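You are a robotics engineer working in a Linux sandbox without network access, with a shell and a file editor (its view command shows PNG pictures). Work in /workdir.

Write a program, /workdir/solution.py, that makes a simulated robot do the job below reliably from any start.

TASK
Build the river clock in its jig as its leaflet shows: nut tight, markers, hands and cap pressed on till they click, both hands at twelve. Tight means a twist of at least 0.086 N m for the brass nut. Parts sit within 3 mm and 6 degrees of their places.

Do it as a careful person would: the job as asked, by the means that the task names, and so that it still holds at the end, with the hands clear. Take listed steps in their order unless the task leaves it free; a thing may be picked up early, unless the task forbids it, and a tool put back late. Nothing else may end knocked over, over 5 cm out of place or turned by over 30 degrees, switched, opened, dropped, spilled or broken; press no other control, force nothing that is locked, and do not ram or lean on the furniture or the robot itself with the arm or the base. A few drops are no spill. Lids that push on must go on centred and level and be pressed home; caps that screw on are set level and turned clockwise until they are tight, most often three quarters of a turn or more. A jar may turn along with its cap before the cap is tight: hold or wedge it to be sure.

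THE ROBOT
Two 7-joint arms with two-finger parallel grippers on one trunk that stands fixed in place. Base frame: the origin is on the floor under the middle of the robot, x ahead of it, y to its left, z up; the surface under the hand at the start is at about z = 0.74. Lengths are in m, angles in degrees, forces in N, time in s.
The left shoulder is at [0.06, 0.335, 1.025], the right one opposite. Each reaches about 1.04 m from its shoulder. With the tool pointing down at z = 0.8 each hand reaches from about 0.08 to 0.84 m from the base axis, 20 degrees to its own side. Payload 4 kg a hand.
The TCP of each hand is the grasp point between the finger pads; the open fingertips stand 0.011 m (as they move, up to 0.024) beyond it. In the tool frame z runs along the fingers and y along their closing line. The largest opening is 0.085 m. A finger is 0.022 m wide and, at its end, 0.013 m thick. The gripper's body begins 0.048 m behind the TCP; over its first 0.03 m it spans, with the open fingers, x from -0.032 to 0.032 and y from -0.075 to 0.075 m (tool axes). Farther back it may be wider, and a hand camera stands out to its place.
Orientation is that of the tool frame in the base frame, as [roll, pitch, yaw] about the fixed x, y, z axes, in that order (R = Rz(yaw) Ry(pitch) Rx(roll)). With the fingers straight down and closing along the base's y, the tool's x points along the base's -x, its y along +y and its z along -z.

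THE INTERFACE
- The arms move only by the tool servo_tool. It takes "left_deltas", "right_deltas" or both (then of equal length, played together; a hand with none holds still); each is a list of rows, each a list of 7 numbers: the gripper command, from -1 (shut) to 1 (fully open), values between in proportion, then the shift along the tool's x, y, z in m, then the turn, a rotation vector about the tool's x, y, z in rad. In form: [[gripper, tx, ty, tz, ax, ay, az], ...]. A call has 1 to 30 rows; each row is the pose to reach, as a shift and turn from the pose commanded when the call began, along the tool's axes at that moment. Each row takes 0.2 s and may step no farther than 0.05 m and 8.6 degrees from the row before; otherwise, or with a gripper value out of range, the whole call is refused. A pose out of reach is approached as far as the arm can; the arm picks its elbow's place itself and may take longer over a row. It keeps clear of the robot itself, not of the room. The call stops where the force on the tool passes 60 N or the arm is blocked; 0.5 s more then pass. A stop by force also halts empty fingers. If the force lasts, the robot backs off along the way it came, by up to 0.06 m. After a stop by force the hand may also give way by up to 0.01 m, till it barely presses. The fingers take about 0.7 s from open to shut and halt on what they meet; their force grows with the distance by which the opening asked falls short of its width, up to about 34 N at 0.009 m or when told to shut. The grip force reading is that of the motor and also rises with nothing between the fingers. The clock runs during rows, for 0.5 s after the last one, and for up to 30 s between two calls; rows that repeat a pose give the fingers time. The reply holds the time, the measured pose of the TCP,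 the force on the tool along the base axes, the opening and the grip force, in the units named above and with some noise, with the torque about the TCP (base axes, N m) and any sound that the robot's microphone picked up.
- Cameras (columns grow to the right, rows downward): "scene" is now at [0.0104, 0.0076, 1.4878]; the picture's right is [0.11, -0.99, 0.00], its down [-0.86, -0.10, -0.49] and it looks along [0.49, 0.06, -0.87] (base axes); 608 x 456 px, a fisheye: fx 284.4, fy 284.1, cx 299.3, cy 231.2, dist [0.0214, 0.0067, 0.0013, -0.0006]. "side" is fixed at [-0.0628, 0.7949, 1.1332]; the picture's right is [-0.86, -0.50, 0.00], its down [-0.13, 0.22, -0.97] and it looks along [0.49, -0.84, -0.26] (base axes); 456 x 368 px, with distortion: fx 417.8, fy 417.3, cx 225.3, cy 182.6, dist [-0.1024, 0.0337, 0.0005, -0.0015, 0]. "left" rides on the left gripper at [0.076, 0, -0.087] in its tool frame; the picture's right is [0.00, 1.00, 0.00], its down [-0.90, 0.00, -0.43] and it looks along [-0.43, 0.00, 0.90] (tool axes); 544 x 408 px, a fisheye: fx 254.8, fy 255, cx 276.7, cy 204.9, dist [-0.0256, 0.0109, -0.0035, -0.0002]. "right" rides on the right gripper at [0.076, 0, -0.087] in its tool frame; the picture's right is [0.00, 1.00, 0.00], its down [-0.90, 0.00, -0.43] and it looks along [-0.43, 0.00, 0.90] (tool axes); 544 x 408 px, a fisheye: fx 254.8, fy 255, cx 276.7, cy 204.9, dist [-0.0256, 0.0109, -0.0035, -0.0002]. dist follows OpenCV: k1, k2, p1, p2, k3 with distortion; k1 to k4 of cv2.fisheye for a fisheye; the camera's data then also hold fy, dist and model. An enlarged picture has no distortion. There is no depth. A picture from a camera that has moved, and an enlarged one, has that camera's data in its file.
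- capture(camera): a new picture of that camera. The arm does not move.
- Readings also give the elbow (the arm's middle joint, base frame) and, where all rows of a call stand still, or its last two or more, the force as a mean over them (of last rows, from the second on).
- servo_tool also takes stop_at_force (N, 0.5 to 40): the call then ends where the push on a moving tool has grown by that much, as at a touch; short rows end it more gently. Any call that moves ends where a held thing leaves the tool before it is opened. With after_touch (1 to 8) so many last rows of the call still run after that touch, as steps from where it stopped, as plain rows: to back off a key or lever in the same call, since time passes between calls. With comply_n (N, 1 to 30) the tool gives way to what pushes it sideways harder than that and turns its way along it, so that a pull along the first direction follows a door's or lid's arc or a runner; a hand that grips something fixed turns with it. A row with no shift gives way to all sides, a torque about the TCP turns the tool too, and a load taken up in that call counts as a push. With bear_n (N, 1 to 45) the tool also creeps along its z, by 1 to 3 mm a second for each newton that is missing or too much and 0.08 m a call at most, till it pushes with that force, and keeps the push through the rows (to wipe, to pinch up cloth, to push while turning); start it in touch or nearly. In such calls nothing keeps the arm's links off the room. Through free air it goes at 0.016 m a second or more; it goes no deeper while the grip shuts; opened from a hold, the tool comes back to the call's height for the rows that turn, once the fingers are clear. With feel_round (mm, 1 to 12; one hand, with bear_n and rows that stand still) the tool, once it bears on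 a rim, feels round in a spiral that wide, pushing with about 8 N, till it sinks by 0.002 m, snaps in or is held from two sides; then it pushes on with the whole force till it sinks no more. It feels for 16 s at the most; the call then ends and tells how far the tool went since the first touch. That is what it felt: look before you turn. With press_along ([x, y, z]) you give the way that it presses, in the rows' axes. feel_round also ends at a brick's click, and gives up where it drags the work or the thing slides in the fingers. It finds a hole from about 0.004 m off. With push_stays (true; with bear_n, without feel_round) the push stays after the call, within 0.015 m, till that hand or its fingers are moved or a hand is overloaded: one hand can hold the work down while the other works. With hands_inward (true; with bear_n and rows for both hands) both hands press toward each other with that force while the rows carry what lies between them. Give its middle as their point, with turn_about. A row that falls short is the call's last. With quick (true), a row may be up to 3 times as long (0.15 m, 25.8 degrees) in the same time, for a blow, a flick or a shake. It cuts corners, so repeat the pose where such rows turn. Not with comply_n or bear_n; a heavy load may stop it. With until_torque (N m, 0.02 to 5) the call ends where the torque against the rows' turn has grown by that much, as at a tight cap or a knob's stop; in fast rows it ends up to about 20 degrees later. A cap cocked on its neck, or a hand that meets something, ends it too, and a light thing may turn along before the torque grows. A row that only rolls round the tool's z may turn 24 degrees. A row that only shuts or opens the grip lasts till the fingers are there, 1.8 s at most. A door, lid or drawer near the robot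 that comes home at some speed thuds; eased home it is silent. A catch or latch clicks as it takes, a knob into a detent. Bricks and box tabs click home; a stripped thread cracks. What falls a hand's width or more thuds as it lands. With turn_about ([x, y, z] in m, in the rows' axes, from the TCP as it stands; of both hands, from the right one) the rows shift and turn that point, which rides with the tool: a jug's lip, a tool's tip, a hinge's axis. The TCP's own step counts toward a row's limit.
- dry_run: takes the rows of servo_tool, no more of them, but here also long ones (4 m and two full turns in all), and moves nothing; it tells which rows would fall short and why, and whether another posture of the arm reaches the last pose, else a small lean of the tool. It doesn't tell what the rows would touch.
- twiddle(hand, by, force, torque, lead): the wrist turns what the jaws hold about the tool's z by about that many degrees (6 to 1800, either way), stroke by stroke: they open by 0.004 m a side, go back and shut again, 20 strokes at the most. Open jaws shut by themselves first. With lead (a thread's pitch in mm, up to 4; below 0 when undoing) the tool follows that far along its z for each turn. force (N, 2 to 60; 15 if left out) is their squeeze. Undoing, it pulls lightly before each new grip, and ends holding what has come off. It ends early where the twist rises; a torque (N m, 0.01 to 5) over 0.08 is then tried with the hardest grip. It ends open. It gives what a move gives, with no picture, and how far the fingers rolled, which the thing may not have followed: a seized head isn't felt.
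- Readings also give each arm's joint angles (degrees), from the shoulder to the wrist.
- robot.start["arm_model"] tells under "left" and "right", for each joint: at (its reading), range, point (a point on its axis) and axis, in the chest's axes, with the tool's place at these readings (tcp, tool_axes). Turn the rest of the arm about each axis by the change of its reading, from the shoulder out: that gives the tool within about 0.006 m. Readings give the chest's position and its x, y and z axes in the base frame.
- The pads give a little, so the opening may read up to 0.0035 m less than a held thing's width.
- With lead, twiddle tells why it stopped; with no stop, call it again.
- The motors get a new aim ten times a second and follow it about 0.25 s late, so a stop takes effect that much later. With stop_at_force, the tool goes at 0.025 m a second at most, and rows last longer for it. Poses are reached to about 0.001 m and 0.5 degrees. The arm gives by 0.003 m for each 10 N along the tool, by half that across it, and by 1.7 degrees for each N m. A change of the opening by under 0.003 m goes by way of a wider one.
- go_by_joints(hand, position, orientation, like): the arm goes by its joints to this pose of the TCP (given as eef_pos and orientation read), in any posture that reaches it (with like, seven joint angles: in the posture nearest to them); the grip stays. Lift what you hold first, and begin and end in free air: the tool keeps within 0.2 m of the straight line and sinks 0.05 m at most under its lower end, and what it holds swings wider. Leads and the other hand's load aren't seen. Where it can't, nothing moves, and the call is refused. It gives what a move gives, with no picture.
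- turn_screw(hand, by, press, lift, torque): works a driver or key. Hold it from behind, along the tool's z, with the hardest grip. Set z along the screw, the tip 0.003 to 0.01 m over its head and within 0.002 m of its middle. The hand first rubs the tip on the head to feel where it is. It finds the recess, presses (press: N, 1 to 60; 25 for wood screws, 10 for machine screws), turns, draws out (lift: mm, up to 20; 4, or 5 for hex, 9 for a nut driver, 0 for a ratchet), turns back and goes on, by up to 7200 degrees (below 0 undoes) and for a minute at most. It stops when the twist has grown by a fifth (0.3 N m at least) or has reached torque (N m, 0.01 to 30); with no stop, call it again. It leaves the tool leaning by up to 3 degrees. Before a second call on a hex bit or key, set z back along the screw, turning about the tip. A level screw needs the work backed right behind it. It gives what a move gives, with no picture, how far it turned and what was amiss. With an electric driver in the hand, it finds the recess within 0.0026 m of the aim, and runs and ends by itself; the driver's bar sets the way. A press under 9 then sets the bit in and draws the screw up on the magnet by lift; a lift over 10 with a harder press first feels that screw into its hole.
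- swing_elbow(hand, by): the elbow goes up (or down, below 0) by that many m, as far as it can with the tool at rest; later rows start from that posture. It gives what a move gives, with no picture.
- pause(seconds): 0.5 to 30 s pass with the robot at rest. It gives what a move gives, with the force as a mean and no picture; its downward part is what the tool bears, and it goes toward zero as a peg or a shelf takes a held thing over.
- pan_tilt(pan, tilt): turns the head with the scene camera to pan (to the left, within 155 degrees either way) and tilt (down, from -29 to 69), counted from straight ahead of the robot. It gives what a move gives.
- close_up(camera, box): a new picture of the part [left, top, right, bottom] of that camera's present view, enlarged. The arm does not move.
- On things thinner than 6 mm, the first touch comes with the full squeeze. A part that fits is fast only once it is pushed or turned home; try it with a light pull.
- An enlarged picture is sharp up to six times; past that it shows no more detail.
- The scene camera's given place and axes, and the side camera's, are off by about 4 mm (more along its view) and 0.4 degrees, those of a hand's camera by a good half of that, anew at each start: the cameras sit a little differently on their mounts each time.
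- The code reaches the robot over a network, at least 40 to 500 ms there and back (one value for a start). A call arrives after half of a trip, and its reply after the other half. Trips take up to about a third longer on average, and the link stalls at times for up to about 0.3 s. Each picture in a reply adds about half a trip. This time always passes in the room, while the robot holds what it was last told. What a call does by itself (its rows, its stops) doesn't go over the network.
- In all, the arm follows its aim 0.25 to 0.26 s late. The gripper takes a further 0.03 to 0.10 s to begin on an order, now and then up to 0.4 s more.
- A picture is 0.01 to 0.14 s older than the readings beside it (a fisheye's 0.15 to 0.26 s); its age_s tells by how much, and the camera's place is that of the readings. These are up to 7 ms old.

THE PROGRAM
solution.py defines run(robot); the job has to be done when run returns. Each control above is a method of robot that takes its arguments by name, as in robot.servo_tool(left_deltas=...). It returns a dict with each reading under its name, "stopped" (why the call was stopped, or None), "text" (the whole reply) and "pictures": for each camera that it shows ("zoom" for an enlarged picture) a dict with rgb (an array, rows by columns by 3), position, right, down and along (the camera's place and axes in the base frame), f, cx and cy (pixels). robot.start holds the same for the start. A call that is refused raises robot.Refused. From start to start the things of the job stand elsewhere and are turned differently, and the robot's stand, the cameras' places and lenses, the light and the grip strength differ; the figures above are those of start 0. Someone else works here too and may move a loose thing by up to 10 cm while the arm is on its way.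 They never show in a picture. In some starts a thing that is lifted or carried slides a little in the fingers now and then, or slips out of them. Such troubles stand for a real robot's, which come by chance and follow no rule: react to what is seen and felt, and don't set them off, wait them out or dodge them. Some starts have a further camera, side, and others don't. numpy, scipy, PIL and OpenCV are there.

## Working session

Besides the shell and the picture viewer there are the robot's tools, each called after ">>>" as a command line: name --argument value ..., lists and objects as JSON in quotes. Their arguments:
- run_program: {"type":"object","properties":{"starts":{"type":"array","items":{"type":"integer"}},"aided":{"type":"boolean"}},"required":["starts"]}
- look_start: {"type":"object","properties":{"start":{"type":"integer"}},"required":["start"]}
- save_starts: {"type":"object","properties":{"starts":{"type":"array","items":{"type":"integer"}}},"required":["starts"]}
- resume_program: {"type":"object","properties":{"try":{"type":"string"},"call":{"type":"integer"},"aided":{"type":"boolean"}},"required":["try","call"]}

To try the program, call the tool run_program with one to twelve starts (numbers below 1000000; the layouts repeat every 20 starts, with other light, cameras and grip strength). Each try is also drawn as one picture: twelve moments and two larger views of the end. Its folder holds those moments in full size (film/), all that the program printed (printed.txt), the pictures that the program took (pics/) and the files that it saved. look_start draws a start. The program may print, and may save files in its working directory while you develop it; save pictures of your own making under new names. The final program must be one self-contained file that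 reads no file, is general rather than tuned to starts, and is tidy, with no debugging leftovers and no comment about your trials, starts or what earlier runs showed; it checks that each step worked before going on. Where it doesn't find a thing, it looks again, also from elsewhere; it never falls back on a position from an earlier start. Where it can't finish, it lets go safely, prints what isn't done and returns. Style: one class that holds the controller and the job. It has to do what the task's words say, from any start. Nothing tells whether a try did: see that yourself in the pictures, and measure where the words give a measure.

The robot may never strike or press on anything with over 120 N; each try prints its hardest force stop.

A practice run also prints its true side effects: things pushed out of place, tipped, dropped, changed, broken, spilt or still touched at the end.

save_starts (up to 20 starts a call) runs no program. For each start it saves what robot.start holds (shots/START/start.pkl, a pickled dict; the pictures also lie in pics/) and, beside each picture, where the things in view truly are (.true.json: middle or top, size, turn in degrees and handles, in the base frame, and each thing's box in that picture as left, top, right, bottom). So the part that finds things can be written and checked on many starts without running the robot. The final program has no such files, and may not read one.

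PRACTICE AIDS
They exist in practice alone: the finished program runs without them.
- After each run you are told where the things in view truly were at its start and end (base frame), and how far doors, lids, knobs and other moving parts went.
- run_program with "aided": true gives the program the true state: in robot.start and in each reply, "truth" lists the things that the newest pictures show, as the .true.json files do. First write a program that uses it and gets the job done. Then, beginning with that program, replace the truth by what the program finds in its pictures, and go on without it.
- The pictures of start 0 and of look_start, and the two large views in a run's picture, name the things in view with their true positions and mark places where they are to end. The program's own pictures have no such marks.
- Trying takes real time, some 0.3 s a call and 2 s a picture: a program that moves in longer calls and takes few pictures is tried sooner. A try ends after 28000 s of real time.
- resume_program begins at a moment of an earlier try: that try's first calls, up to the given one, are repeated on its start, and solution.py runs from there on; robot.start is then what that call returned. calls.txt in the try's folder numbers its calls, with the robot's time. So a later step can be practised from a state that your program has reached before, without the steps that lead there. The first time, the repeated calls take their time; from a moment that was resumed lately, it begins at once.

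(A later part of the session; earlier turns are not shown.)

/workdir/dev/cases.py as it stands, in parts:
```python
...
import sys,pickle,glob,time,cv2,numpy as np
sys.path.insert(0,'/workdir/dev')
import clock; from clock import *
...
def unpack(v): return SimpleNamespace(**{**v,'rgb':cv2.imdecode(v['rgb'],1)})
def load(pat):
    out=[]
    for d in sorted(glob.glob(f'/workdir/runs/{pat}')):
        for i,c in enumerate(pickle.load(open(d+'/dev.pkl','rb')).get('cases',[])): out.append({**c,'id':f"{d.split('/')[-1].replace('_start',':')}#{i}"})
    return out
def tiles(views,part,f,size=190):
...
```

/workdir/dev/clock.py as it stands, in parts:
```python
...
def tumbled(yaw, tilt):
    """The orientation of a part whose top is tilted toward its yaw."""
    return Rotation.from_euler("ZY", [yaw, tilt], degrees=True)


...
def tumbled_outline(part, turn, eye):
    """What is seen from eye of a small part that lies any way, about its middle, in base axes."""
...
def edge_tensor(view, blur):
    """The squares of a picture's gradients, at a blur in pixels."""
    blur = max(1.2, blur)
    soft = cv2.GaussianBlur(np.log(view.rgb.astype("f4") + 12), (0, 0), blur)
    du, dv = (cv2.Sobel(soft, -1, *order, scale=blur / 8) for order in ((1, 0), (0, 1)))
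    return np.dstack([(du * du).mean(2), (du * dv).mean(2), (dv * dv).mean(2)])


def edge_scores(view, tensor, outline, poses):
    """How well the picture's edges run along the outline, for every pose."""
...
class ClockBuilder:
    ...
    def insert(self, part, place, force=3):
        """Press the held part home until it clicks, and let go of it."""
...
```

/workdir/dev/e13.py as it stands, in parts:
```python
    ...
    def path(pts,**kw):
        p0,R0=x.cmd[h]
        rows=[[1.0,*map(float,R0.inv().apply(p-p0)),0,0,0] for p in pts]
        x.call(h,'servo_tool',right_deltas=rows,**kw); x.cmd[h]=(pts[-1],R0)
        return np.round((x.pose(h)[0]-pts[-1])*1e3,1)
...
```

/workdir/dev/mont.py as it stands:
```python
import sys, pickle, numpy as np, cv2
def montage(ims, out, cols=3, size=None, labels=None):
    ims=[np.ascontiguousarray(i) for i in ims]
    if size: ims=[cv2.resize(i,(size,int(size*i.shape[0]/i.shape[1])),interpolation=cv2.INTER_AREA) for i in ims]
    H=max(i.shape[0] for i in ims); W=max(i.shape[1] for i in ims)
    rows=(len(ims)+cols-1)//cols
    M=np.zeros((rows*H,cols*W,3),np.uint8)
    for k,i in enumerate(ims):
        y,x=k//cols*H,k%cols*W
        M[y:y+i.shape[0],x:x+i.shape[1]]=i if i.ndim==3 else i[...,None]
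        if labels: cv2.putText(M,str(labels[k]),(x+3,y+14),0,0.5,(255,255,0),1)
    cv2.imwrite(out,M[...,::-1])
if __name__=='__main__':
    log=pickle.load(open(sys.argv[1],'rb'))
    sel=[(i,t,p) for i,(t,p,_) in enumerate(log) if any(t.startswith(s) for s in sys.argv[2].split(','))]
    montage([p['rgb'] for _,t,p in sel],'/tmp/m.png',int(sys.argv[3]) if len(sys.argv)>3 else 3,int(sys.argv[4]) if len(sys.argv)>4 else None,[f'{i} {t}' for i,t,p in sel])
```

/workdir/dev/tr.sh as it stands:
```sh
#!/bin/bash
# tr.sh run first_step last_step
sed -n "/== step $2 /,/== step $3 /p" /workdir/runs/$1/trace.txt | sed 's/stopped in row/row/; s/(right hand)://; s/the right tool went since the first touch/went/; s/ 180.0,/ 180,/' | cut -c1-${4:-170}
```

```bash
cd /workdir; cat runs/039_start4/printed.txt | cut -c1-200 | head -100; grep -E "TUMBLED|PLAN|DROP|ELBOW|!!|CHANGES" runs/039_start4/trace.txt | cut -c1-230 | head -150
```

```text
rubber washer: forced drop
steel washer: forced drop
steel washer: the fingers missed it
SKIPPED steel washer
nut: forced drop
nut: the fingers missed it
SKIPPED nut
marker 12: forced drop
marker 12: the fingers missed it
SKIPPED marker 12
marker 3: forced drop
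marker 3: the right arm: stopped in row 3 (right hand): the arm was blocked (upper arm on something outside); the commanded pose is now the measured one
SKIPPED marker 3
marker 6: forced drop
marker 9: forced drop
marker 9: the right arm: stopped in row 8 (right hand): the arm was blocked (upper arm on something outside); the commanded pose is now the measured one
SKIPPED marker 9
marker 4: forced drop
marker 5: forced drop
marker 5: the fingers missed it
SKIPPED marker 5
marker 7: the fingers missed it
marker 7: the fingers missed it
SKIPPED marker 7
marker 8: the fingers met something on their way down
marker 8: it won't stand up
SKIPPED marker 8
marker 10: forced drop
marker 10: the right arm: out of reach
SKIPPED marker 10
marker 11: forced drop
marker 1: the fingers met something on their way down
marker 1: the fingers missed it
SKIPPED marker 1
marker 2: forced drop
marker 2: the fingers missed it
SKIPPED marker 2
dial check: the dial doesn't sit right in the jig
dial check: the dial doesn't sit right in the jig
Not done: dial check, hour hand, minute hand, cap
t 1502.6 calls 710
1 t2.9 prepare<traced l [399.3 521.4 1039.4] 180.1,0.0,-90.1 F[-0.9 -0.5 0.1] op85.3 ELBOW [0.2464, -0.4338, 1.3875]
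    DROP at [556.0 -36.6 883.6]
!!  rubber washer RuntimeError('forced drop')
    CHANGES
    CHANGES [546.5 -39.0]
    CHANGES [546.8 -38.2]
    TUMBLED#0 RUBBER ev 115 score 0.46 guess [553.3 -38.9 747.0] at [557.4 -37.3 738.8] yaw 154 tilt 14 TRUE [557.0 -37.0 741.0] -104.0 0
    PLAN cost 2 yaw 154 lean -0 later 14 tips [557.4 -37.3 739.5] plain True ground 0.740
    DROP at [525.1 -54.9 792.5]
!!  steel washer RuntimeError('forced drop')
    CHANGES
    CHANGES [519.5 -63.5]
    CHANGES [519.5 -63.0] [721.3 -432.4] [666.0 -438.5] [720.0 -456.0] [667.0 -421.5]
    TUMBLED#1 STEEL ev 123 score 0.58 guess [525.7 -63.9 747.0] at [529.6 -63.1 739.5] yaw 4 tilt 5 TRUE [529.0 -63.0 741.0] -120.0 0
    PLAN cost 17 yaw 94 lean -0 later -0 tips [529.4 -59.6 739.5] plain False ground 0.740
!!  steel washer RuntimeError('the fingers missed it')
    DROP at [551.6 -62.8 792.8]
!!  nut RuntimeError('forced drop')
    CHANGES
    CHANGES [515.5 -63.5] [560.5 -80.0]
    CHANGES [515.5 -62.5] [560.5 -79.5] [756.8 -432.8] [706.4 -436.5] [662.7 -439.0]
    TUMBLED#2 NUT ev 66 score 0.40 guess [563.5 -80.5 752.0] at [562.7 -79.9 747.8] yaw 122 tilt 18
    PLAN cost 13 yaw 122 lean -25 later -7 tips [565.1 -83.8 752.1] plain False ground 0.748
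!!  nut RuntimeError('the fingers missed it')
    DROP at [527.6 68.6 900.4]
!!  marker 12 RuntimeError('forced drop')
    CHANGES
    CHANGES [581.5 106.5] [515.5 -63.0] [560.5 -79.5]
    CHANGES [515.5 -62.5] [560.5 -79.5]
    TUMBLED#3 BRASS ev 61 score 0.39 guess [524.1 97.0 830.0] at [524.1 98.4 833.3] yaw 13 tilt 176 TRUE [523.0 99.0 835.0] 129.0 180
    PLAN cost 68 yaw 13 lean -0 later 55 tips [524.4 98.5 825.5] plain True ground 0.826
    TUMBLED#4 BRASS ev 8 score 0.20 guess [495.2 38.0 833.0] at [505.7 24.5 827.6] yaw 80 tilt 14 TRUE [502.0 27.0 833.0] -154.0 71
    CHANGES
    CHANGES [554.0 27.5] [515.5 -63.0] [560.5 -79.5]
    CHANGES [702.8 -438.3] [752.9 -429.6] [515.5 -62.5] [560.5 -79.5] [554.0 22.0] [665.2 -440.8] [675.0 -443.5]
    TUMBLED#5 BRASS ev 11 score 0.22 guess [499.4 21.0 830.0] at [506.4 25.6 822.0] yaw 170 tilt 9 TRUE [502.0 27.0 833.0] -154.0 71
    TUMBLED#6 BRASS ev 19 score 0.22 guess [521.7 -63.4 747.0] at [526.7 -64.3 729.3] yaw 295 tilt 167 TRUE [502.0 27.0 833.0] -154.0 71
    TUMBLED#7 BRASS ev 34 score 0.28 guess [563.5 -80.0 752.0] at [561.7 -79.5 755.4] yaw 126 tilt 167 TRUE [502.0 27.0 833.0] -154.0 71
    PLAN cost 69 yaw 126 lean -0 later 55 tips [556.9 -72.9 747.5] plain False ground 0.748
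    TUMBLED#8 BRASS ev 28 score 0.26 guess [495.2 38.0 833.0] at [489.7 43.9 831.0] yaw 15 tilt 162 TRUE [504.0 24.0 833.0] -156.0 70
    PLAN cost 59 yaw 15 lean -12 later 55 tips [490.5 44.1 827.9] plain False ground 0.826
!!  marker 12 RuntimeError('the fingers missed it')
    DROP at [465.9 7.7 865.6]
!!  marker 3 RuntimeError('forced drop')
    CHANGES
    CHANGES [549.7 34.5] [517.0 -3.3] [515.5 -63.0]
    CHANGES [517.5 -3.5] [515.5 -62.5] [556.6 20.8]
    TUMBLED#9 BRASS ev 47 score 0.41 guess [466.1 -1.8 830.0] at [466.1 1.8 828.6] yaw 272 tilt 49 TRUE [466.0 2.0 831.0] -132.0 52
    PLAN cost 8 yaw -88 lean -0 later 49 tips [466.2 -2.0 825.5] plain True ground 0.826
297 t622.5 settle<travel r [494.4 22.3 917.0] 179.4,-37.5,84.1 F[-0.4 -0.2 -0.8] op15.9 the right upper arm leant on something, up to 30 N stopped in row 3 (right hand): the arm was blocked (upper arm on something outside);  ELBOW
!!  marker 3 RuntimeError('the right arm: stopped in row 3 (right hand): the arm was blocked (upper arm on something outside); the commanded pose is now the measured one')
    DROP at [400.9 69.9 865.3]
!!  marker 6 RuntimeError('forced drop')
    CHANGES
    CHANGES [550.0 34.4] [448.5 69.5] [515.5 -3.5] [515.5 -63.0]
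    CHANGES [515.5 -3.5] [515.5 -62.5] [557.0 20.8]
    TUMBLED#10 BRASS ev 46 score 0.41 guess [404.5 63.7 830.0] at [402.9 66.9 831.9] yaw 279 tilt 9 TRUE [402.0 67.0 834.0] -103.0 10
    PLAN cost 0 yaw 99 lean -0 later -9 tips [403.0 66.2 830.9] plain True ground 0.826
    DROP at [370.7 -147.4 805.4]
!!  marker 9 RuntimeError('forced drop')
    CHANGES
    CHANGES [550.1 34.8] [516.0 -3.5] [515.5 -63.0]
    CHANGES [515.5 -4.0] [515.5 -62.5] [557.1 20.8] [371.0 -167.0]
    TUMBLED#11 BRASS ev 46 score 0.33 guess [370.0 -166.5 758.0] at [365.9 -161.1 768.6] yaw 235 tilt 175 TRUE [366.0 -162.0 763.0] -106.0 0
    PLAN cost 70 yaw -125 lean -12 later 55 tips [366.1 -160.9 760.6] plain False ground 0.754
364 t765.4 settle<travel r [463.4 -12.7 916.8] 178.2,-39.8,78.8 F[-0.1 -0.5 -0.6] op15.9 the right upper arm leant on something, up to 49 N hardest press of base, trunk or arm so far: 46 N stopped in row 8 (right hand): the arm wa
!!  marker 9 RuntimeError('the right arm: stopped in row 8 (right hand): the arm was blocked (upper arm on something outside); the commanded pose is now the measured one')
    DROP at [432.7 13.9 900.7]
!!  marker 4 RuntimeError('forced drop')
    CHANGES
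    CHANGES [550.3 34.6] [502.6 1.4] [515.5 -63.5]
    CHANGES [503.1 1.4] [694.0 -440.0] [748.5 -435.2] [515.5 -63.0] [557.1 20.8] [370.0 -167.5]
    TUMBLED#12 MAPLE ev 35 score 0.41 guess [453.2 2.5 830.0] at [434.7 13.3 830.0] yaw 176 tilt 5 TRUE [434.0 14.0 833.0] -100.0 2
    PLAN cost 3 yaw 176 lean -0 later 5 tips [434.3 13.4 829.7] plain True ground 0.826
    DROP at [409.8 37.2 882.4]
!!  marker 5 RuntimeError('forced drop')
    CHANGES
    CHANGES [550.3 34.6] [428.7 -104.9] [515.5 -3.5] [515.5 -63.0] [392.9 -24.9] [483.5 35.5] [378.5 -117.5] [340.7 -43.6] [402.5 -130.5] [408.5 -92.0] [366.0 -85.0] [359.0 -120.0] [433.7 -50.1] [329.0 -130.5] [353.0 -21.0]
    CHANGES [515.5 -3.5] [318.1 -188.8] [515.5 -63.0] [392.5 -24.8] [557.1 20.8] [343.6 -40.3] [379.0 -117.0] [342.0 -238.0] [384.0 -245.0] [409.0 -91.5] [366.5 -85.0] [402.5 -130.0] [359.0 -120.0] [716.0 -431.5] [659.0 -438.0] [4
    TUMBLED#13 MAPLE ev 35 score 0.39 guess [378.0 -116.6 758.0] at [359.5 -118.3 752.5] yaw 122 tilt 23 TRUE [359.0 -118.0 755.0] -50.0 17
    PLAN cost 5 yaw 122 lean -12 later 11 tips [358.9 -117.2 755.9] plain False ground 0.754
!!  marker 5 RuntimeError('the fingers missed it')
!!  marker 7 RuntimeError('the fingers missed it')
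    CHANGES
    CHANGES [550.3 34.5] [428.7 -105.4] [515.5 -3.5] [515.5 -63.0] [393.0 -24.9] [483.5 35.5] [381.5 -119.0] [340.7 -43.6] [402.5 -130.5] [408.5 -92.0] [366.0 -85.0] [359.0 -120.0] [433.6 -50.1] [329.0 -130.5]
    CHANGES [318.9 -183.8] [515.5 -3.5] [515.5 -62.5] [392.4 -24.9] [557.1 20.8] [343.5 -40.2] [381.5 -119.0] [342.0 -238.0] [384.0 -245.0] [402.5 -130.5] [408.5 -92.0] [366.5 -85.0] [359.0 -120.0] [332.7 -106.4] [434.0 -49.5] [33
    TUMBLED#14 MAPLE ev 41 score 0.45 guess [401.4 -130.1 758.0] at [402.4 -126.4 751.6] yaw 5 tilt -9 TRUE [401.0 -126.0 755.0] -99.0 0
    PLAN cost 14 yaw 35 lean -0 later -8 tips [401.6 -126.5 753.5] plain True ground 0.754
!!  marker 7 RuntimeError('the fingers missed it')
!!  marker 8 RuntimeError('the fingers met something on their way down')
    CHANGES
    CHANGES [550.3 34.5] [428.7 -104.9] [515.5 -3.5] [515.5 -63.0] [396.2 -25.4] [483.5 35.5] [382.0 -119.0] [340.8 -42.7] [402.5 -130.5] [408.5 -92.0] [359.0 -120.0] [366.0 -85.0] [433.7 -50.1] [329.0 -130.5] [353.0 -21.0]
    CHANGES [319.2 -182.8] [515.5 -3.5] [515.5 -62.5] [392.5 -24.7] [557.1 20.8] [343.7 -40.3] [382.0 -119.0] [384.0 -245.0] [408.5 -91.5] [342.0 -237.5] [402.5 -130.0] [366.5 -85.0] [359.0 -120.0] [720.7 -432.3] [332.8 -105.9] [6
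    TUMBLED#15 MAPLE ev 37 score 0.44 guess [401.4 -129.6 758.0] at [401.6 -126.6 755.2] yaw 150 tilt 5 TRUE [401.0 -126.0 755.0] -99.0 0
    PLAN cost 2 yaw 150 lean -0 later 5 tips [401.2 -126.4 754.9] plain True ground 0.754
    TUMBLED#16 MAPLE ev 33 score 0.39 guess [494.8 37.6 833.0] at [494.5 37.7 839.9] yaw 148 tilt 5 TRUE [494.0 39.0 842.0] -117.0 0
    PLAN cost 2 yaw 148 lean -0 later 5 tips [494.1 37.9 839.7] plain True ground 0.826
    TUMBLED#17 MAPLE ev 36 score 0.40 guess [494.8 37.6 833.0] at [493.4 39.3 839.9] yaw 0 tilt 0 TRUE [494.0 40.0 842.0] -131.0 0
    PLAN cost 0 yaw 90 lean -0 later 0 tips [493.4 39.3 840.2] plain True ground 0.826
    TUMBLED#18 MAPLE ev 12 score 0.21 guess [494.8 37.6 833.0] at [490.3 43.3 830.0] yaw 182 tilt 153 TRUE [528.0 -2.0 763.0] -166.0 74
    CHANGES
    CHANGES [428.8 -104.9] [540.0 45.5] [580.5 30.5] [515.5 -3.5] [515.5 -63.0] [393.0 -24.9] [483.5 35.5] [382.0 -119.0] [340.7 -43.6] [408.5 -92.0] [366.0 -85.0] [359.0 -120.0] [433.9 -50.1] [329.0 -130.5]
    CHANGES [319.1 -182.8] [516.0 -3.5] [705.0 -436.5] [515.5 -62.5] [392.5 -24.8] [755.0 -431.3] [582.0 24.5] [342.9 -43.8] [382.0 -119.0] [342.0 -238.0] [384.0 -245.0] [408.5 -91.5] [366.5 -85.0] [359.0 -120.0] [332.6 -106.4] [4
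    TUMBLED#19 MAPLE ev 43 score 0.48 guess [407.4 -91.2 758.0] at [406.6 -89.2 748.7] yaw 9 tilt 5 TRUE [407.0 -89.0 755.0] -100.0 0
    PLAN cost 186 yaw 9 lean -0 later 5 tips [407.0 -89.2 748.4] plain True ground 0.740
!!  marker 8 RuntimeError("it won't stand up")
    DROP at [496.5 122.5 877.9]
!!  marker 10 RuntimeError('forced drop')
    CHANGES [549.5 148.5]
    CHANGES [575.4 24.6] [428.1 -104.9] [540.0 45.0] [515.5 -3.5] [515.5 -63.0] [550.0 147.5] [393.5 -25.7] [483.0 35.5] [379.8 -120.4] [340.3 -45.1] [358.0 -121.0] [366.0 -86.0] [335.6 -85.4] [327.5 -132.9] [433.0 -49.0] [331.5 -
    CHANGES [575.0 18.5] [318.6 -184.3] [515.5 -3.5] [388.0 -24.7] [515.5 -62.5] [340.0 -48.7] [381.5 -119.0] [383.5 -245.5] [366.0 -85.5] [358.0 -121.0] [334.8 -92.0] [433.4 -49.6] [332.0 -111.0]
    TUMBLED#20 MAPLE ev 27 score 0.33 guess [495.8 133.8 830.0] at [495.4 133.3 828.5] yaw 60 tilt 68 TRUE [495.0 133.0 831.0] -161.0 74
    PLAN cost 10 yaw 60 lean -13 later 55 tips [497.2 136.4 827.9] plain False ground 0.826
!!  marker 10 RuntimeError('the right arm: out of reach')
    DROP at [381.4 -239.3 796.4]
!!  marker 11 RuntimeError('forced drop')
    CHANGES [550.0 148.5]
    CHANGES [575.4 24.1] [428.4 -104.9] [540.0 45.0] [515.5 -3.5] [515.5 -63.5] [549.5 147.5] [393.0 -25.6] [483.5 35.5] [381.1 -119.8] [340.2 -45.1] [358.0 -121.0] [366.0 -86.0] [327.5 -132.9] [334.9 -91.0] [433.0 -49.5] [331.5 -
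    CHANGES [575.0 18.5] [318.7 -183.8] [515.5 -3.5] [387.4 -24.7] [515.5 -63.0] [340.0 -49.2] [381.0 -119.0] [383.5 -245.5] [366.0 -85.5] [358.0 -121.0] [721.0 -432.5] [663.5 -438.5] [334.8 -92.0] [433.3 -49.7] [675.5 -450.0] [33
    TUMBLED#21 MAPLE ev 40 score 0.44 guess [382.5 -244.8 758.0] at [382.8 -239.4 752.3] yaw 191 tilt 9 TRUE [382.0 -239.0 755.0] -103.0 0
    PLAN cost 3 yaw 11 lean -0 later -9 tips [382.1 -239.6 753.5] plain True ground 0.754
    TUMBLED#22 MAPLE ev 41 score 0.43 guess [494.8 37.6 833.0] at [494.7 37.3 830.6] yaw 100 tilt 9 TRUE [495.0 37.0 835.0] 14.0 12
    PLAN cost 0 yaw 100 lean -0 later 9 tips [494.5 38.1 829.8] plain True ground 0.826
!!  marker 1 RuntimeError('the fingers met something on their way down')
    CHANGES [554.0 148.5] [517.5 155.7] [483.4 149.5] [503.0 168.0]
    CHANGES [575.2 24.9] [428.6 -104.9] [540.0 49.1] [521.9 128.8] [515.0 -1.0] [482.5 130.9] [554.0 146.0] [484.5 37.5] [516.0 -63.0] [387.4 -25.8] [331.8 -110.0] [340.2 -46.1] [385.5 -123.0] [503.6 167.8] [366.0 -86.5] [358.0 -1
    CHANGES [575.4 18.5] [515.0 -1.0] [318.6 -189.4] [516.0 -63.0] [387.4 -25.4] [340.5 -47.2] [385.0 -124.5] [366.0 -86.5] [359.0 -122.0] [334.8 -93.0] [433.3 -50.6] [332.0 -113.5] [330.0 -126.5]
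    TUMBLED#23 MAPLE ev 41 score 0.44 guess [357.1 -121.6 758.0] at [359.3 -118.9 752.2] yaw 130 tilt 18 TRUE [358.0 -120.0 755.0] -51.0 18
    PLAN cost 17 yaw 130 lean 25 later 43 tips [353.2 -111.7 758.1] plain False ground 0.754
    TUMBLED#24 MAPLE ev 32 score 0.36 guess [495.3 38.2 833.0] at [498.8 38.0 834.0] yaw 180 tilt 18 TRUE [496.0 38.0 835.0] -52.0 0
    PLAN cost 3 yaw 0 lean -0 later -18 tips [497.3 38.0 832.3] plain True ground 0.826
!!  marker 1 RuntimeError('the fingers missed it')
    DROP at [496.7 14.0 900.8]
!!  marker 2 RuntimeError('forced drop')
    CHANGES [554.0 150.0] [517.5 155.6] [483.4 149.6] [503.0 168.5]
    CHANGES [431.3 -95.8] [521.9 128.8] [482.5 130.9] [553.4 146.9] [516.0 -63.0] [483.9 38.6] [388.8 -27.4] [386.5 -123.0] [503.0 168.0] [345.1 -37.3] [454.5 113.5] [587.0 106.0]
    CHANGES [546.8 15.4] [694.8 -441.4] [751.3 -434.3] [516.0 -62.5] [397.4 -27.7] [385.5 -124.0] [345.1 -38.2] [316.3 -221.0] [358.6 -23.4] [671.0 -449.0] [314.0 -235.5]
    TUMBLED#25 MAPLE ev 41 score 0.40 guess [492.9 15.0 830.0] at [479.2 10.1 827.0] yaw 165 tilt 72 TRUE [479.0 10.0 831.0] 78.0 74
    PLAN cost 14 yaw 165 lean -12 later 55 tips [475.6 11.0 827.9] plain False ground 0.826
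!!  marker 2 RuntimeError('the fingers missed it')
!!  dial check RuntimeError("the dial doesn't sit right in the jig")
!!  dial check RuntimeError("the dial doesn't sit right in the jig")
```

```bash
cd /workdir; python3 dev/cases.py 039_start4; dev/tr.sh 039_start4 6 9 190
```

```text
== step 6 steel washer after call 128
129 t252.4 settle<travel r [549.7 -106.1 815.3] 180.1,0.0,120.1 F[1.7 -0.3 -0.4] op33.7
130 t253.5 settle<travel r [548.1 -106.6 810.6] 180.1,0.0,120.1 F[0.3 1.3 -0.2] op33.7
    FIT#37 see<grasp score 0.52 at [548.8 -104.1 756.0] yaw 120.0 d [-0.9 2.6 0.0] 0.0
132 t256.5 settle<grasp r [548.8 -103.8 775.8] 180.2,0.0,120.0 F[0.1 0.1 -1.1] op33.7
133 t257.8 grip<take r [548.9 -103.8 776.0] 180.2,0.0,120.0 F[0.0 -0.4 0.8] op21.1
134 t259.2 rise<bring r [549.2 -103.4 793.2] 180.2,0.0,120.0 F[0.2 -0.6 0.3] op21.1
    DROP at [525.1 -54.9 792.5]
136 t262.4 settle<bring r [524.9 -56.9 848.6] 179.9,-0.1,90.2 F[0.0 0.1 -0.3] op29.2
137 t263.8 rise<settle r [525.8 -55.2 868.8] 179.9,-0.1,90.2 F[-0.5 0.1 -0.1] op29.2
139 t265.9 grip<settle r [523.9 -54.6 869.7] 179.9,-0.1,90.2 F[-0.3 -0.3 0.7] op0.0
!!  steel washer RuntimeError('forced drop')
140 t267.6 rise<park r [523.9 -54.2 915.6] 179.9,-0.1,90.2 F[-0.9 0.3 -0.1] op30.3
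142 t271.2 park<head_views r [450.1 -271.5 1039.0] 179.9,-0.1,90.2 F[-0.7 -0.8 -0.4] op30.3
    CHANGES
    CHANGES [519.5 -63.5]
    CHANGES [519.5 -63.0] [721.3 -432.4] [666.0 -438.5] [720.0 -456.0] [667.0 -421.5]
146 t276.6 settle<travel r [575.6 -138.8 915.8] 180,0.0,90.2 F[0.8 -1.1 -0.7] op30.3
148 t279.6 settle<travel r [446.0 -139.3 914.4] 180,-0.1,90.2 F[-0.1 -0.1 0.1] op30.3
    TUMBLED#1 STEEL ev 123 score 0.58 guess [525.7 -63.9 747.0] at [529.6 -63.1 739.5] yaw 4 tilt 5 TRUE [529.0 -63.0 741.0] -120.0 0
    PLAN cost 17 yaw 94 lean -0 later -0 tips [529.4 -59.6 739.5] plain False ground 0.740
150 t289.1 settle<travel r [529.7 -57.8 834.1] 180.1,-0.3,93.8 F[-0.4 -0.2 1.3] op34.2
151 t292.1 pick_up<retrieve r [529.3 -59.1 774.5] 180.1,-0.3,93.8 F[0.4 -0.8 0.3] op34.2
152 t294.1 pick_up<retrieve r [529.6 -57.4 764.4] 180,-0.4,93.8 F[0.1 0.0 -0.4] op34.2
153 t295.4 grip<take r [530.8 -58.7 766.4] 179.9,-0.2,93.9 F[-0.6 -0.3 2.8] op0.0
154 t296.6 grip<take r [528.9 -59.6 763.4] 180,-0.2,93.9 F[-0.7 -0.1 -0.7] op34.1
!!  steel washer RuntimeError('the fingers missed it')
== step 7 nut after call 154
155 t299.2 rise<travel r [527.9 -59.3 914.4] 179.9,-0.3,93.9 F[-0.1 -0.6 0.9] op34.1
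157 t303.2 settle<travel r [617.1 -161.8 810.7] 180,0.2,119.9 F[0.9 0.9 -0.5] op30.1
    FIT#38 see<grasp score 0.42 at [613.8 -158.1 756.0] yaw 120.0 d [-3.7 4.4 0.0] 0.0
159 t306.1 settle<grasp r [614.1 -157.1 777.9] 180,0.2,119.9 F[0.0 0.2 -0.1] op30.1
160 t308.1 grip<take r [613.6 -159.2 777.6] 180,0.1,119.9 F[-0.4 -0.1 -0.9] op17.9
161 t309.6 rise<bring r [613.0 -159.6 792.7] 180,0.2,119.9 F[0.0 -0.3 0.2] op17.9
    DROP at [551.6 -62.8 792.8]
163 t312.9 settle<bring r [541.0 -45.2 829.1] 179.9,0.2,130.1 F[-0.2 0.3 -1.0] op25.9
164 t314.3 rise<settle r [541.4 -47.0 850.7] 179.8,0.2,130.1 F[0.3 -0.6 -0.6] op25.9
166 t316.4 grip<settle r [542.0 -47.3 850.3] 179.9,0.2,130.1 F[-0.8 -0.3 -0.1] op0.0
!!  nut RuntimeError('forced drop')
167 t318.1 rise<park r [541.2 -47.5 915.5] 179.9,0.1,130.0 F[0.0 -0.1 0.3] op30.2
169 t321.8 park<head_views r [447.6 -267.7 1040.7] 179.8,0.1,90.1 F[-0.2 0.6 -0.1] op30.2
    CHANGES
    CHANGES [515.5 -63.5] [560.5 -80.0]
    CHANGES [515.5 -62.5] [560.5 -79.5] [756.8 -432.8] [706.4 -436.5] [662.7 -439.0]
173 t328.7 settle<travel r [522.6 -163.1 915.1] 180,0.2,30.0 F[-0.7 0.0 -0.2] op30.2
175 t331.6 settle<travel r [457.6 -48.5 914.0] 180,0.2,30.0 F[0.1 0.4 0.5] op30.2
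    TUMBLED#2 NUT ev 66 score 0.40 guess [563.5 -80.5 752.0] at [562.7 -79.9 747.8] yaw 122 tilt 18
    PLAN cost 13 yaw 122 lean -25 later -7 tips [565.1 -83.8 752.1] plain False ground 0.748
177 t344.0 settle<travel r [544.5 -48.4 838.3] 180.1,25.1,122.2 F[-0.1 0.2 1.0] op30.2
178 t347.1 pick_up<retrieve r [557.8 -70.3 785.9] 180,24.8,122.2 F[-1.2 0.4 2.9] op30.2
179 t348.3 pick_up<retrieve r [555.4 -70.0 786.8] 180,24.5,122.0 F[0.1 0.2 -0.8] op30.2 row 3  touch
180 t349.5 grip<take r [555.4 -69.7 787.1] 180.3,24.7,122.2 F[0.4 0.5 1.1] op0.0
181 t350.6 grip<take r [555.4 -69.5 787.2] 180,24.8,122.2 F[-0.3 -1.1 1.8] op30.0
!!  nut RuntimeError('the fingers missed it')
== step 8 dial check after call 181
182 t352.8 rise<travel r [555.0 -70.7 913.6] 179.9,24.9,122.1 F[0.2 -0.1 0.4] op30.0
184 t356.7 settle<travel r [465.4 -6.3 957.0] 180,0.1,90.1 F[0.2 -0.6 -0.3] op30.0
    FIT#39 check_dial score 0.39 at [464.6 68.2 824.0] yaw 0.4 d [-0.2 -2.0 -2.0] 0.3
== step 9 marker 12 after call 185
```

View /tmp/m.png

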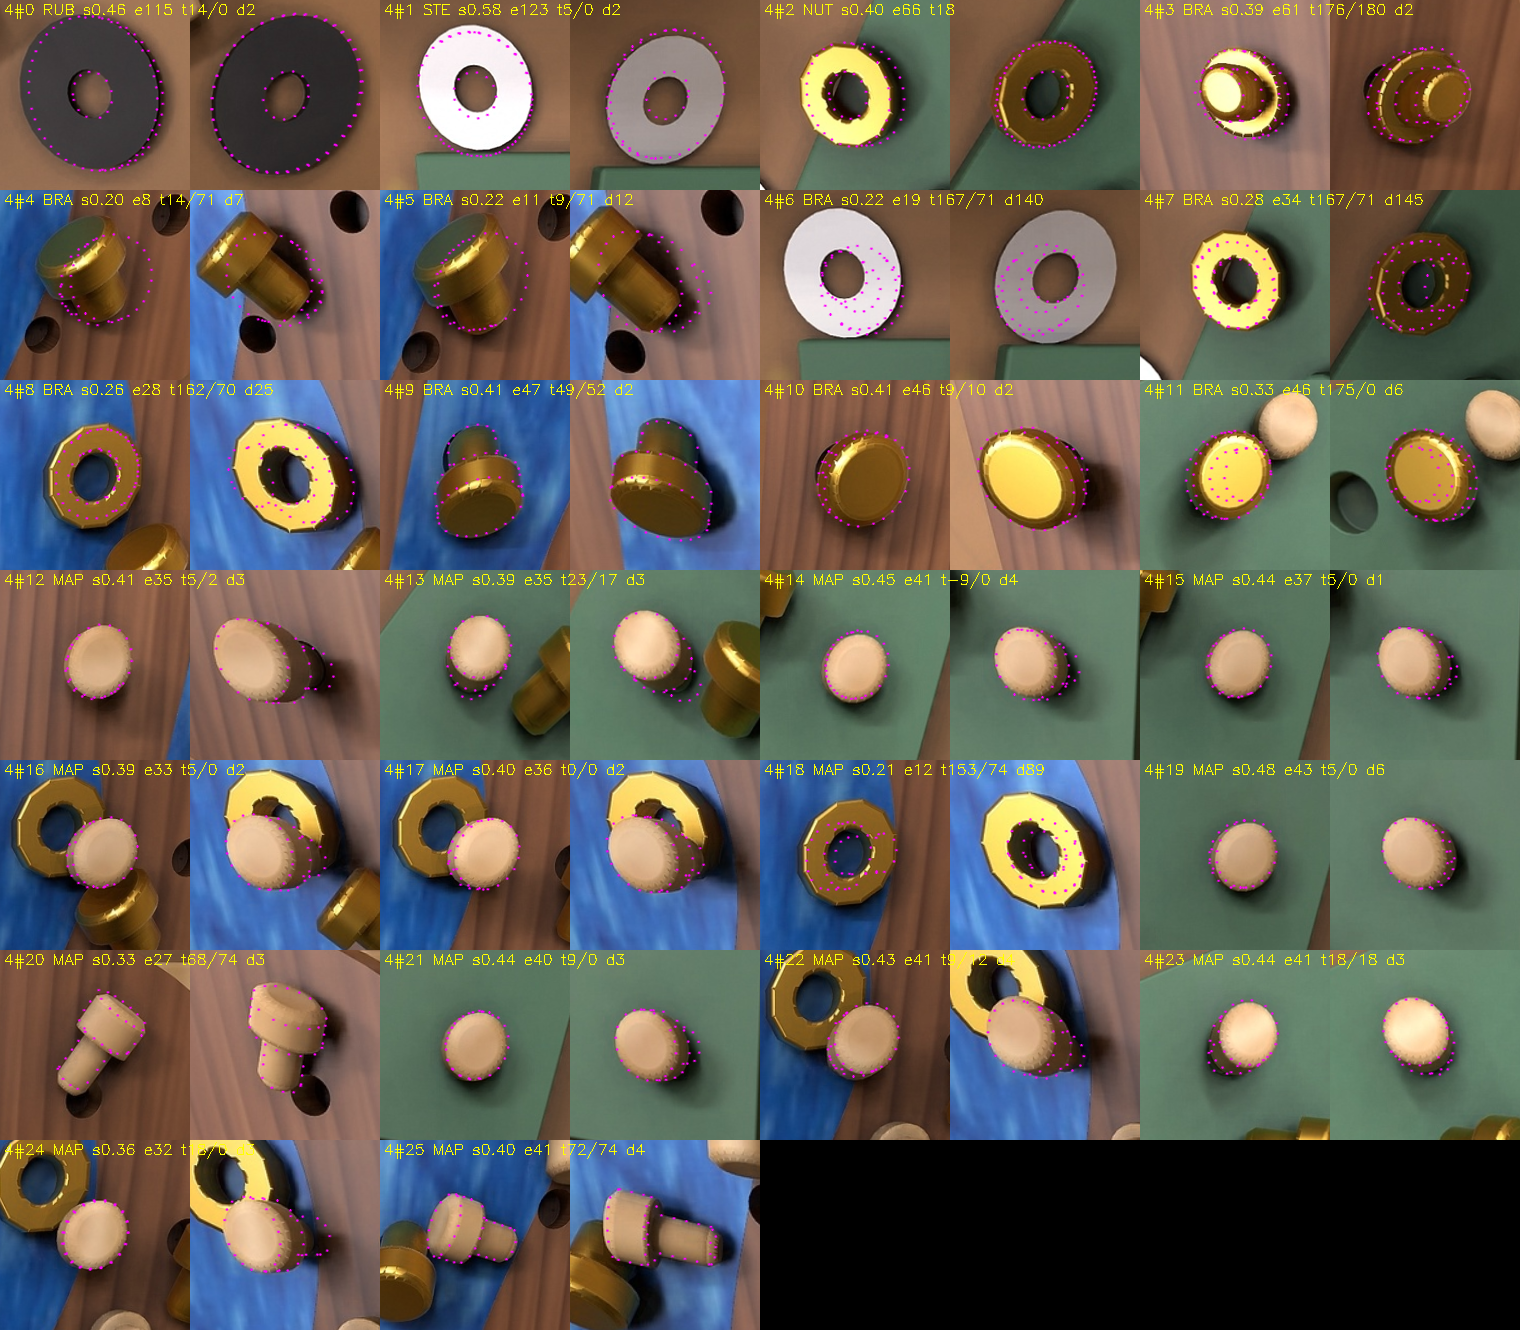

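```bash
cd /workdir; cat > /tmp/a.py <<'E'
import sys; sys.path.insert(0,'/workdir/dev')
from cases import *
cs=load('039_start4'); ims=[]
for i in (4,5,20):
    c=cs[i]; vs=[unpack(v) for v in c['views']]; t=c['truth'][0]; print(t, [v.rgb.shape for v in vs],[v.f for v in vs],[v.origin for v in vs])
    part=getattr(clock,c['part'])
    best=[]
    for yaw in range(0,360,5):
        m=np.array(t['centre']); s=0
        for v in vs:
            T=edge_tensor(v,0.7*0.001*v.f/np.linalg.norm(v.origin-m))
            g=np.mgrid[-5:6,-5:6,:1,:1].reshape(4,-1).T*0.0007
            o=tumbled_outline(part,tumbled(yaw,t['tilt']),v.origin-m)
            s+=edge_scores(v,T,o,g+[*m,0]).max()/2
        best.append((s,yaw))
    print(sorted(best)[-3:]); yaw=max(best)[1]
    ims.append(np.concatenate([tiles(vs,part,SimpleNamespace(yaw=yaw,tilt=t['tilt'],middle=np.array(t['centre'])),330)]+[cv2.resize(v.rgb,(330,330)) for v in vs],1))
cv2.imwrite('/tmp/m.png',np.concatenate(ims)[...,::-1])
E
python3 /tmp/a.py
```

```text
{'name': 'brass hour marker', 'centre': [0.502, 0.027, 0.833], 'size': [0.016, 0.016, 0.017], 'yaw': -154.0, 'tilt': 71, 'foot_top_z': [0.82, 0.846]} [(544, 544, 3), (544, 544, 3)] [685.8, 643.2] [array([0.44772414, 0.03684513, 1.0006857 ]), array([0.57697414, 0.03649513, 0.9998357 ])]
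[(np.float32(0.22523165), 135), (np.float32(0.24104494), 125), (np.float32(0.2783997), 130)]
{'name': 'brass hour marker', 'centre': [0.502, 0.027, 0.833], 'size': [0.016, 0.016, 0.017], 'yaw': -154.0, 'tilt': 71, 'foot_top_z': [0.82, 0.846]} [(544, 544, 3), (544, 544, 3)] [691.7, 640.4] [array([0.45152993, 0.01861697, 0.99933125]), array([0.58227993, 0.01876697, 0.99908125])]
[(np.float32(0.22670329), 135), (np.float32(0.23214048), 125), (np.float32(0.27809364), 130)]
{'name': 'maple hour marker', 'centre': [0.495, 0.133, 0.831], 'size': [0.012, 0.012, 0.017], 'yaw': -161.0, 'tilt': 74, 'foot_top_z': [0.822, 0.841]} [(544, 544, 3), (544, 544, 3)] [701.5, 653.6] [array([0.44800775, 0.13233885, 0.99992184]), array([0.57805775, 0.13278885, 0.99927184])]
[(np.float32(0.22968069), 65), (np.float32(0.2327931), 55), (np.float32(0.25599873), 60)]
```

View /tmp/m.png

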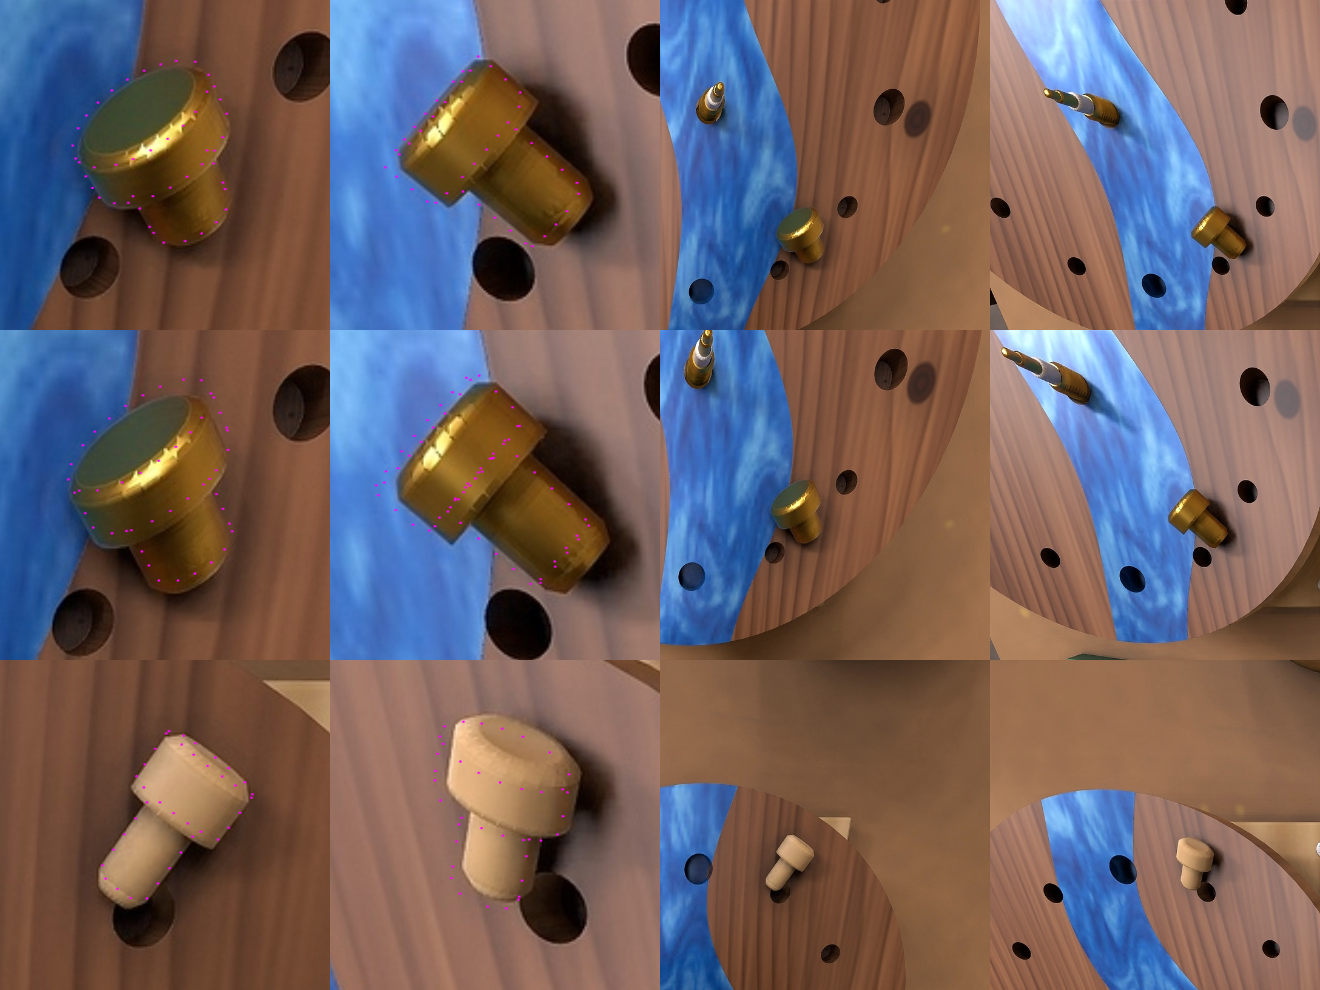

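```bash
cd /workdir; grep -n "ELBOW" runs/039_start4/trace.txt | sed 's/the right upper arm leant on something/LEANT/; s/stopped in row.*ELBOW/STOP ELBOW/' | cut -c1-200; dev/tr.sh 039_start4 10 11 170 | tail -22; dev/tr.sh 039_start4 17 18 250 | tail -12; ls runs/039_start4 runs/039_start4/pics | head -30; cat dev/kin.py
```

```text
2:1 t2.9 prepare<traced l [399.3 521.4 1039.4] 180.1,0.0,-90.1 F[-0.9 -0.5 0.1] op85.3 ELBOW [0.2464, -0.4338, 1.3875]
288:297 t622.5 settle<travel r [494.4 22.3 917.0] 179.4,-37.5,84.1 F[-0.4 -0.2 -0.8] op15.9 LEANT, up to 30 N STOP ELBOW [0.3603, -0.4218, 1.304]
353:364 t765.4 settle<travel r [463.4 -12.7 916.8] 178.2,-39.8,78.8 F[-0.1 -0.5 -0.6] op15.9 LEANT, up to 49 N hardest press of base, trunk or arm so far: 46 N STOP ELBOW [0.3237, -0.4474, 1.3305]
    CHANGES
    CHANGES [549.7 34.5] [517.0 -3.3] [515.5 -63.0]
    CHANGES [517.5 -3.5] [515.5 -62.5] [556.6 20.8]
284 t584.7 settle<travel r [416.7 -78.4 914.8] 180.1,0.2,90.1 F[0.6 -0.3 -0.2] op30.1
286 t587.6 settle<travel r [545.7 -77.7 914.1] 180.1,0.2,90.1 F[0.0 0.2 0.4] op30.1
    TUMBLED#9 BRASS ev 47 score 0.41 guess [466.1 -1.8 830.0] at [466.1 1.8 828.6] yaw 272 tilt 49 TRUE [466.0 2.0 831.0] -132.0 52
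    PLAN cost 8 yaw -88 lean -0 later 49 tips [466.2 -2.0 825.5] plain True ground 0.826
288 t602.5 settle<travel r [472.9 -8.0 940.4] 180.1,0.0,-74.3 F[1.2 -0.3 0.8] op26.7
289 t604.8 settle<travel r [465.8 -3.8 920.3] 180.1,0.0,-88.0 F[0.2 -0.2 -0.2] op26.7
290 t607.8 pick_up<retrieve r [466.6 -2.1 861.1] 180.1,0.0,-88.0 F[-0.1 -0.1 -0.4] op26.7
291 t609.9 pick_up<retrieve r [466.5 -2.3 849.8] 180.1,0.0,-88.0 F[0.1 0.0 0.2] op26.7
292 t611.1 grip<take r [466.5 -2.2 849.9] 180.1,0.0,-88.0 F[0.0 -1.0 -0.7] op15.9
294 t613.9 shift<pick_up r [466.2 -1.9 858.5] 180.1,0.0,-88.0 F[-0.4 -0.2 -1.1] op15.9
295 t615.8 shift<pick_up r [466.6 -2.7 918.2] 180.1,0.0,-88.0 F[-0.1 -1.3 -0.8] op15.9
296 t621.2 settle<travel r [493.3 20.9 916.2] 180.1,-35.8,72.9 F[0.3 -0.2 -0.6] op15.9
297 t622.5 settle<travel r [494.4 22.3 917.0] 179.4,-37.5,84.1 F[-0.4 -0.2 -0.8] op15.9 the right upper arm leant on something, up to 30 N row 3  the arm was blocked (upp
!!  marker 3 RuntimeError('the right arm: row 3  the arm was blocked (upper arm on something outside); the commanded pose is now the measured one')
298 t628.0 settle<travel r [469.8 -0.6 914.8] 180.1,-2.8,-74.8 F[0.1 -0.2 0.3] op15.9 the right upper arm leant on something, up to 13 N
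299 t630.2 settle<travel r [468.1 -4.1 874.3] 180.2,0.2,-88.0 F[0.4 -0.4 -0.5] op15.7
300 t633.2 shift<probe r [468.4 -3.2 852.6] 180.2,0.2,-88.0 F[-1.6 0.3 0.0] op15.7 row 11  touch
301 t634.2 grip<put_back r [468.4 -3.2 852.6] 180.2,0.2,-88.0 F[0.1 0.1 -0.2] op27.7
== step 11 marker 6 after call 301
559 t1176.7 rise<park r [497.2 121.8 914.7] 179.9,0.0,90.1 F[-0.2 0.2 0.0] op30.1 hardest press of base, trunk or arm so far: 46 N
561 t1180.6 park<head_views r [450.9 -272.2 1038.9] 179.8,-0.1,90.1 F[0.5 0.2 0.1] op30.1 hardest press of base, trunk or arm so far: 46 N
    CHANGES [549.5 148.5]
    CHANGES [575.4 24.6] [428.1 -104.9] [540.0 45.0] [515.5 -3.5] [515.5 -63.0] [550.0 147.5] [393.5 -25.7] [483.0 35.5] [379.8 -120.4] [340.3 -45.1] [358.0 -121.0] [366.0 -86.0] [335.6 -85.4] [327.5 -132.9] [433.0 -49.0] [331.5 -110.0] [353.5 -22.0]
    CHANGES [575.0 18.5] [318.6 -184.3] [515.5 -3.5] [388.0 -24.7] [515.5 -62.5] [340.0 -48.7] [381.5 -119.0] [383.5 -245.5] [366.0 -85.5] [358.0 -121.0] [334.8 -92.0] [433.4 -49.6] [332.0 -111.0]
565 t1187.2 settle<travel r [446.4 57.8 914.8] 179.9,0.1,90.1 F[-0.2 0.4 -0.3] op30.1 hardest press of base, trunk or arm so far: 46 N
567 t1190.1 settle<travel r [576.0 58.0 915.0] 179.9,0.1,90.1 F[-0.3 0.2 0.1] op30.1 hardest press of base, trunk or arm so far: 46 N
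    TUMBLED#20 MAPLE ev 27 score 0.33 guess [495.8 133.8 830.0] at [495.4 133.3 828.5] yaw 60 tilt 68 TRUE [495.0 133.0 831.0] -161.0 74
    PLAN cost 10 yaw 60 lean -13 later 55 tips [497.2 136.4 827.9] plain False ground 0.826
569 t1198.9 settle<travel r [523.3 131.7 936.7] 180,9.6,67.0 F[-0.5 0.5 -0.2] op23.1 right hand out of reach, approached as far as the arm can: row 4 (row 4: the arm is stretched; short by 0.003  hardest press of base, trunk or arm so far: 46 N
!!  marker 10 RuntimeError('the right arm: out of reach')
== step 18 marker 11 after call 569
runs/039_start4:
calls.txt
dev.pkl
film
film.png
pics
printed.txt
solution.py
trace.txt

runs/039_start4/pics:
000_left.json
000_left.png
000_right.json
000_right.png
000_scene.json
000_scene.png
000_side.json
000_side.png
005_scene.json
005_scene.png
006_zoom.json
006_zoom.png
007_zoom.json
007_zoom.png
008_zoom.json
008_zoom.png
011_zoom.json
011_zoom.png
013_zoom.json
import sys,pickle,json,glob; sys.path.insert(0,'dev')
from base import *
import cv2
from scipy.optimize import least_squares
AM=pickle.load(open('dev/arm_model.pkl','rb'))
def fk(h,q):
    m=AM[h]; R=np.eye(3); t=np.array([0,0,1.026]); pts=[]
    for a,p,dq in zip(m['axis'],m['point'],np.radians(np.array(q)-m['at'])):
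        p=np.array(p); pts.append(R@p+t); Q=cv2.Rodrigues(np.array(a)/np.linalg.norm(a)*dq)[0]; t=t+R@(p-Q@p); R=R@Q
    return R@m['tcp']+t, R@np.array(m['tool_axes']).T, np.array(pts)
def ik(h,p,R,q0):
    lo,hi=np.array(AM[h]['range']).T; Rm=R.as_matrix()
    def res(q):
        t,Q,pts=fk(h,q); mg=np.minimum(q-lo,hi-q)
        return np.r_[(t-p)*1000,cv2.Rodrigues(Rm.T@Q)[0][:,0]*300,np.clip(25-mg,0,None)*0.03,(q-q0)*0.0005,max(0,1.2-pts[3][2])*1.0]
    s=least_squares(res,np.clip(q0,lo+1,hi-1),bounds=(lo,hi)); q=s.x
    return q,np.linalg.norm(s.fun[:6]),np.minimum(q-lo,hi-q).min(),fk(h,q)[2]
def truth(i):
    th={}
    for f in glob.glob(f'shots/{i}/pics/*.true.json'):
        for t in json.load(open(f))['things']: th.setdefault(t['name'],t)
    return th
if __name__=='__main__':
    print(fk('left',[-81.4,109.3,-87.6,107.9,20.7,63.8,176.2])[:2])
    for i in range(20):
        p=pickle.load(open(f'shots/{i}/start.pkl','rb'))['pictures']['scene']
        g=np.arange(-.2,.2,.002); X_,Y=np.meshgrid(g,g,indexing='ij'); W=np.stack([.45+X_,.05+Y,0*X_+.80],-1); uv=proj(p,W).astype('f4')
        im=cv2.remap(p['rgb'],uv[...,0],uv[...,1],1).astype('f4'); m=((im[...,0]>2.2*im[...,1])&(im[...,0]>60)).astype('u1')
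        n,l,s,c=cv2.connectedComponentsWithStats(m); k=np.argsort(-s[1:,4])[:2]+1; c=c[k]*.002-.2+[.05,.45]; c=c[np.argsort(c[:,0])][:,::-1]
        v=c[1]-c[0]; a=np.degrees(np.arctan2(-v[0],v[1])); J=c.mean(0)+rz(a).apply([.091,0,0])[:2]
        t=truth(i)['river dial']; dy=t['yaw']+90; C=np.array(t['centre'])-rz(dy).apply([.0055,0,0])
        d=C[:2]-J
        print(i,np.round(J,3),round(a),round(np.linalg.norm(v),3),'dial',np.round(C[:2],3),dy,'dist',np.linalg.norm(d).round(3),'az',round(np.degrees(np.arctan2(d[1],d[0]))-a))
    def far(az,tilt=0):
        u,R=side(az,tilt); return u,R*rz(180)
    q0=np.array([-20,70,-30,110,-90,90,30.])
    for C,azs,tl in (([.465,.071,.817],(70,90,115),0),([.556,.268,.799],(90,120,150),7),([.416,.421,.799],(45,60,80),7),([.58,.38,.799],(65,90),7)):
        for az in azs:
            u,R=far(az,tl)
            for q00 in (q0,q0*[1,1,1,1,-1,-1,1]):
                q,e,m,pts=ik('left',np.array(C)+u*.085,R,q00); print(C,az,q.round(),round(e,1),round(m),pts[3].round(2),pts[5].round(2))
```

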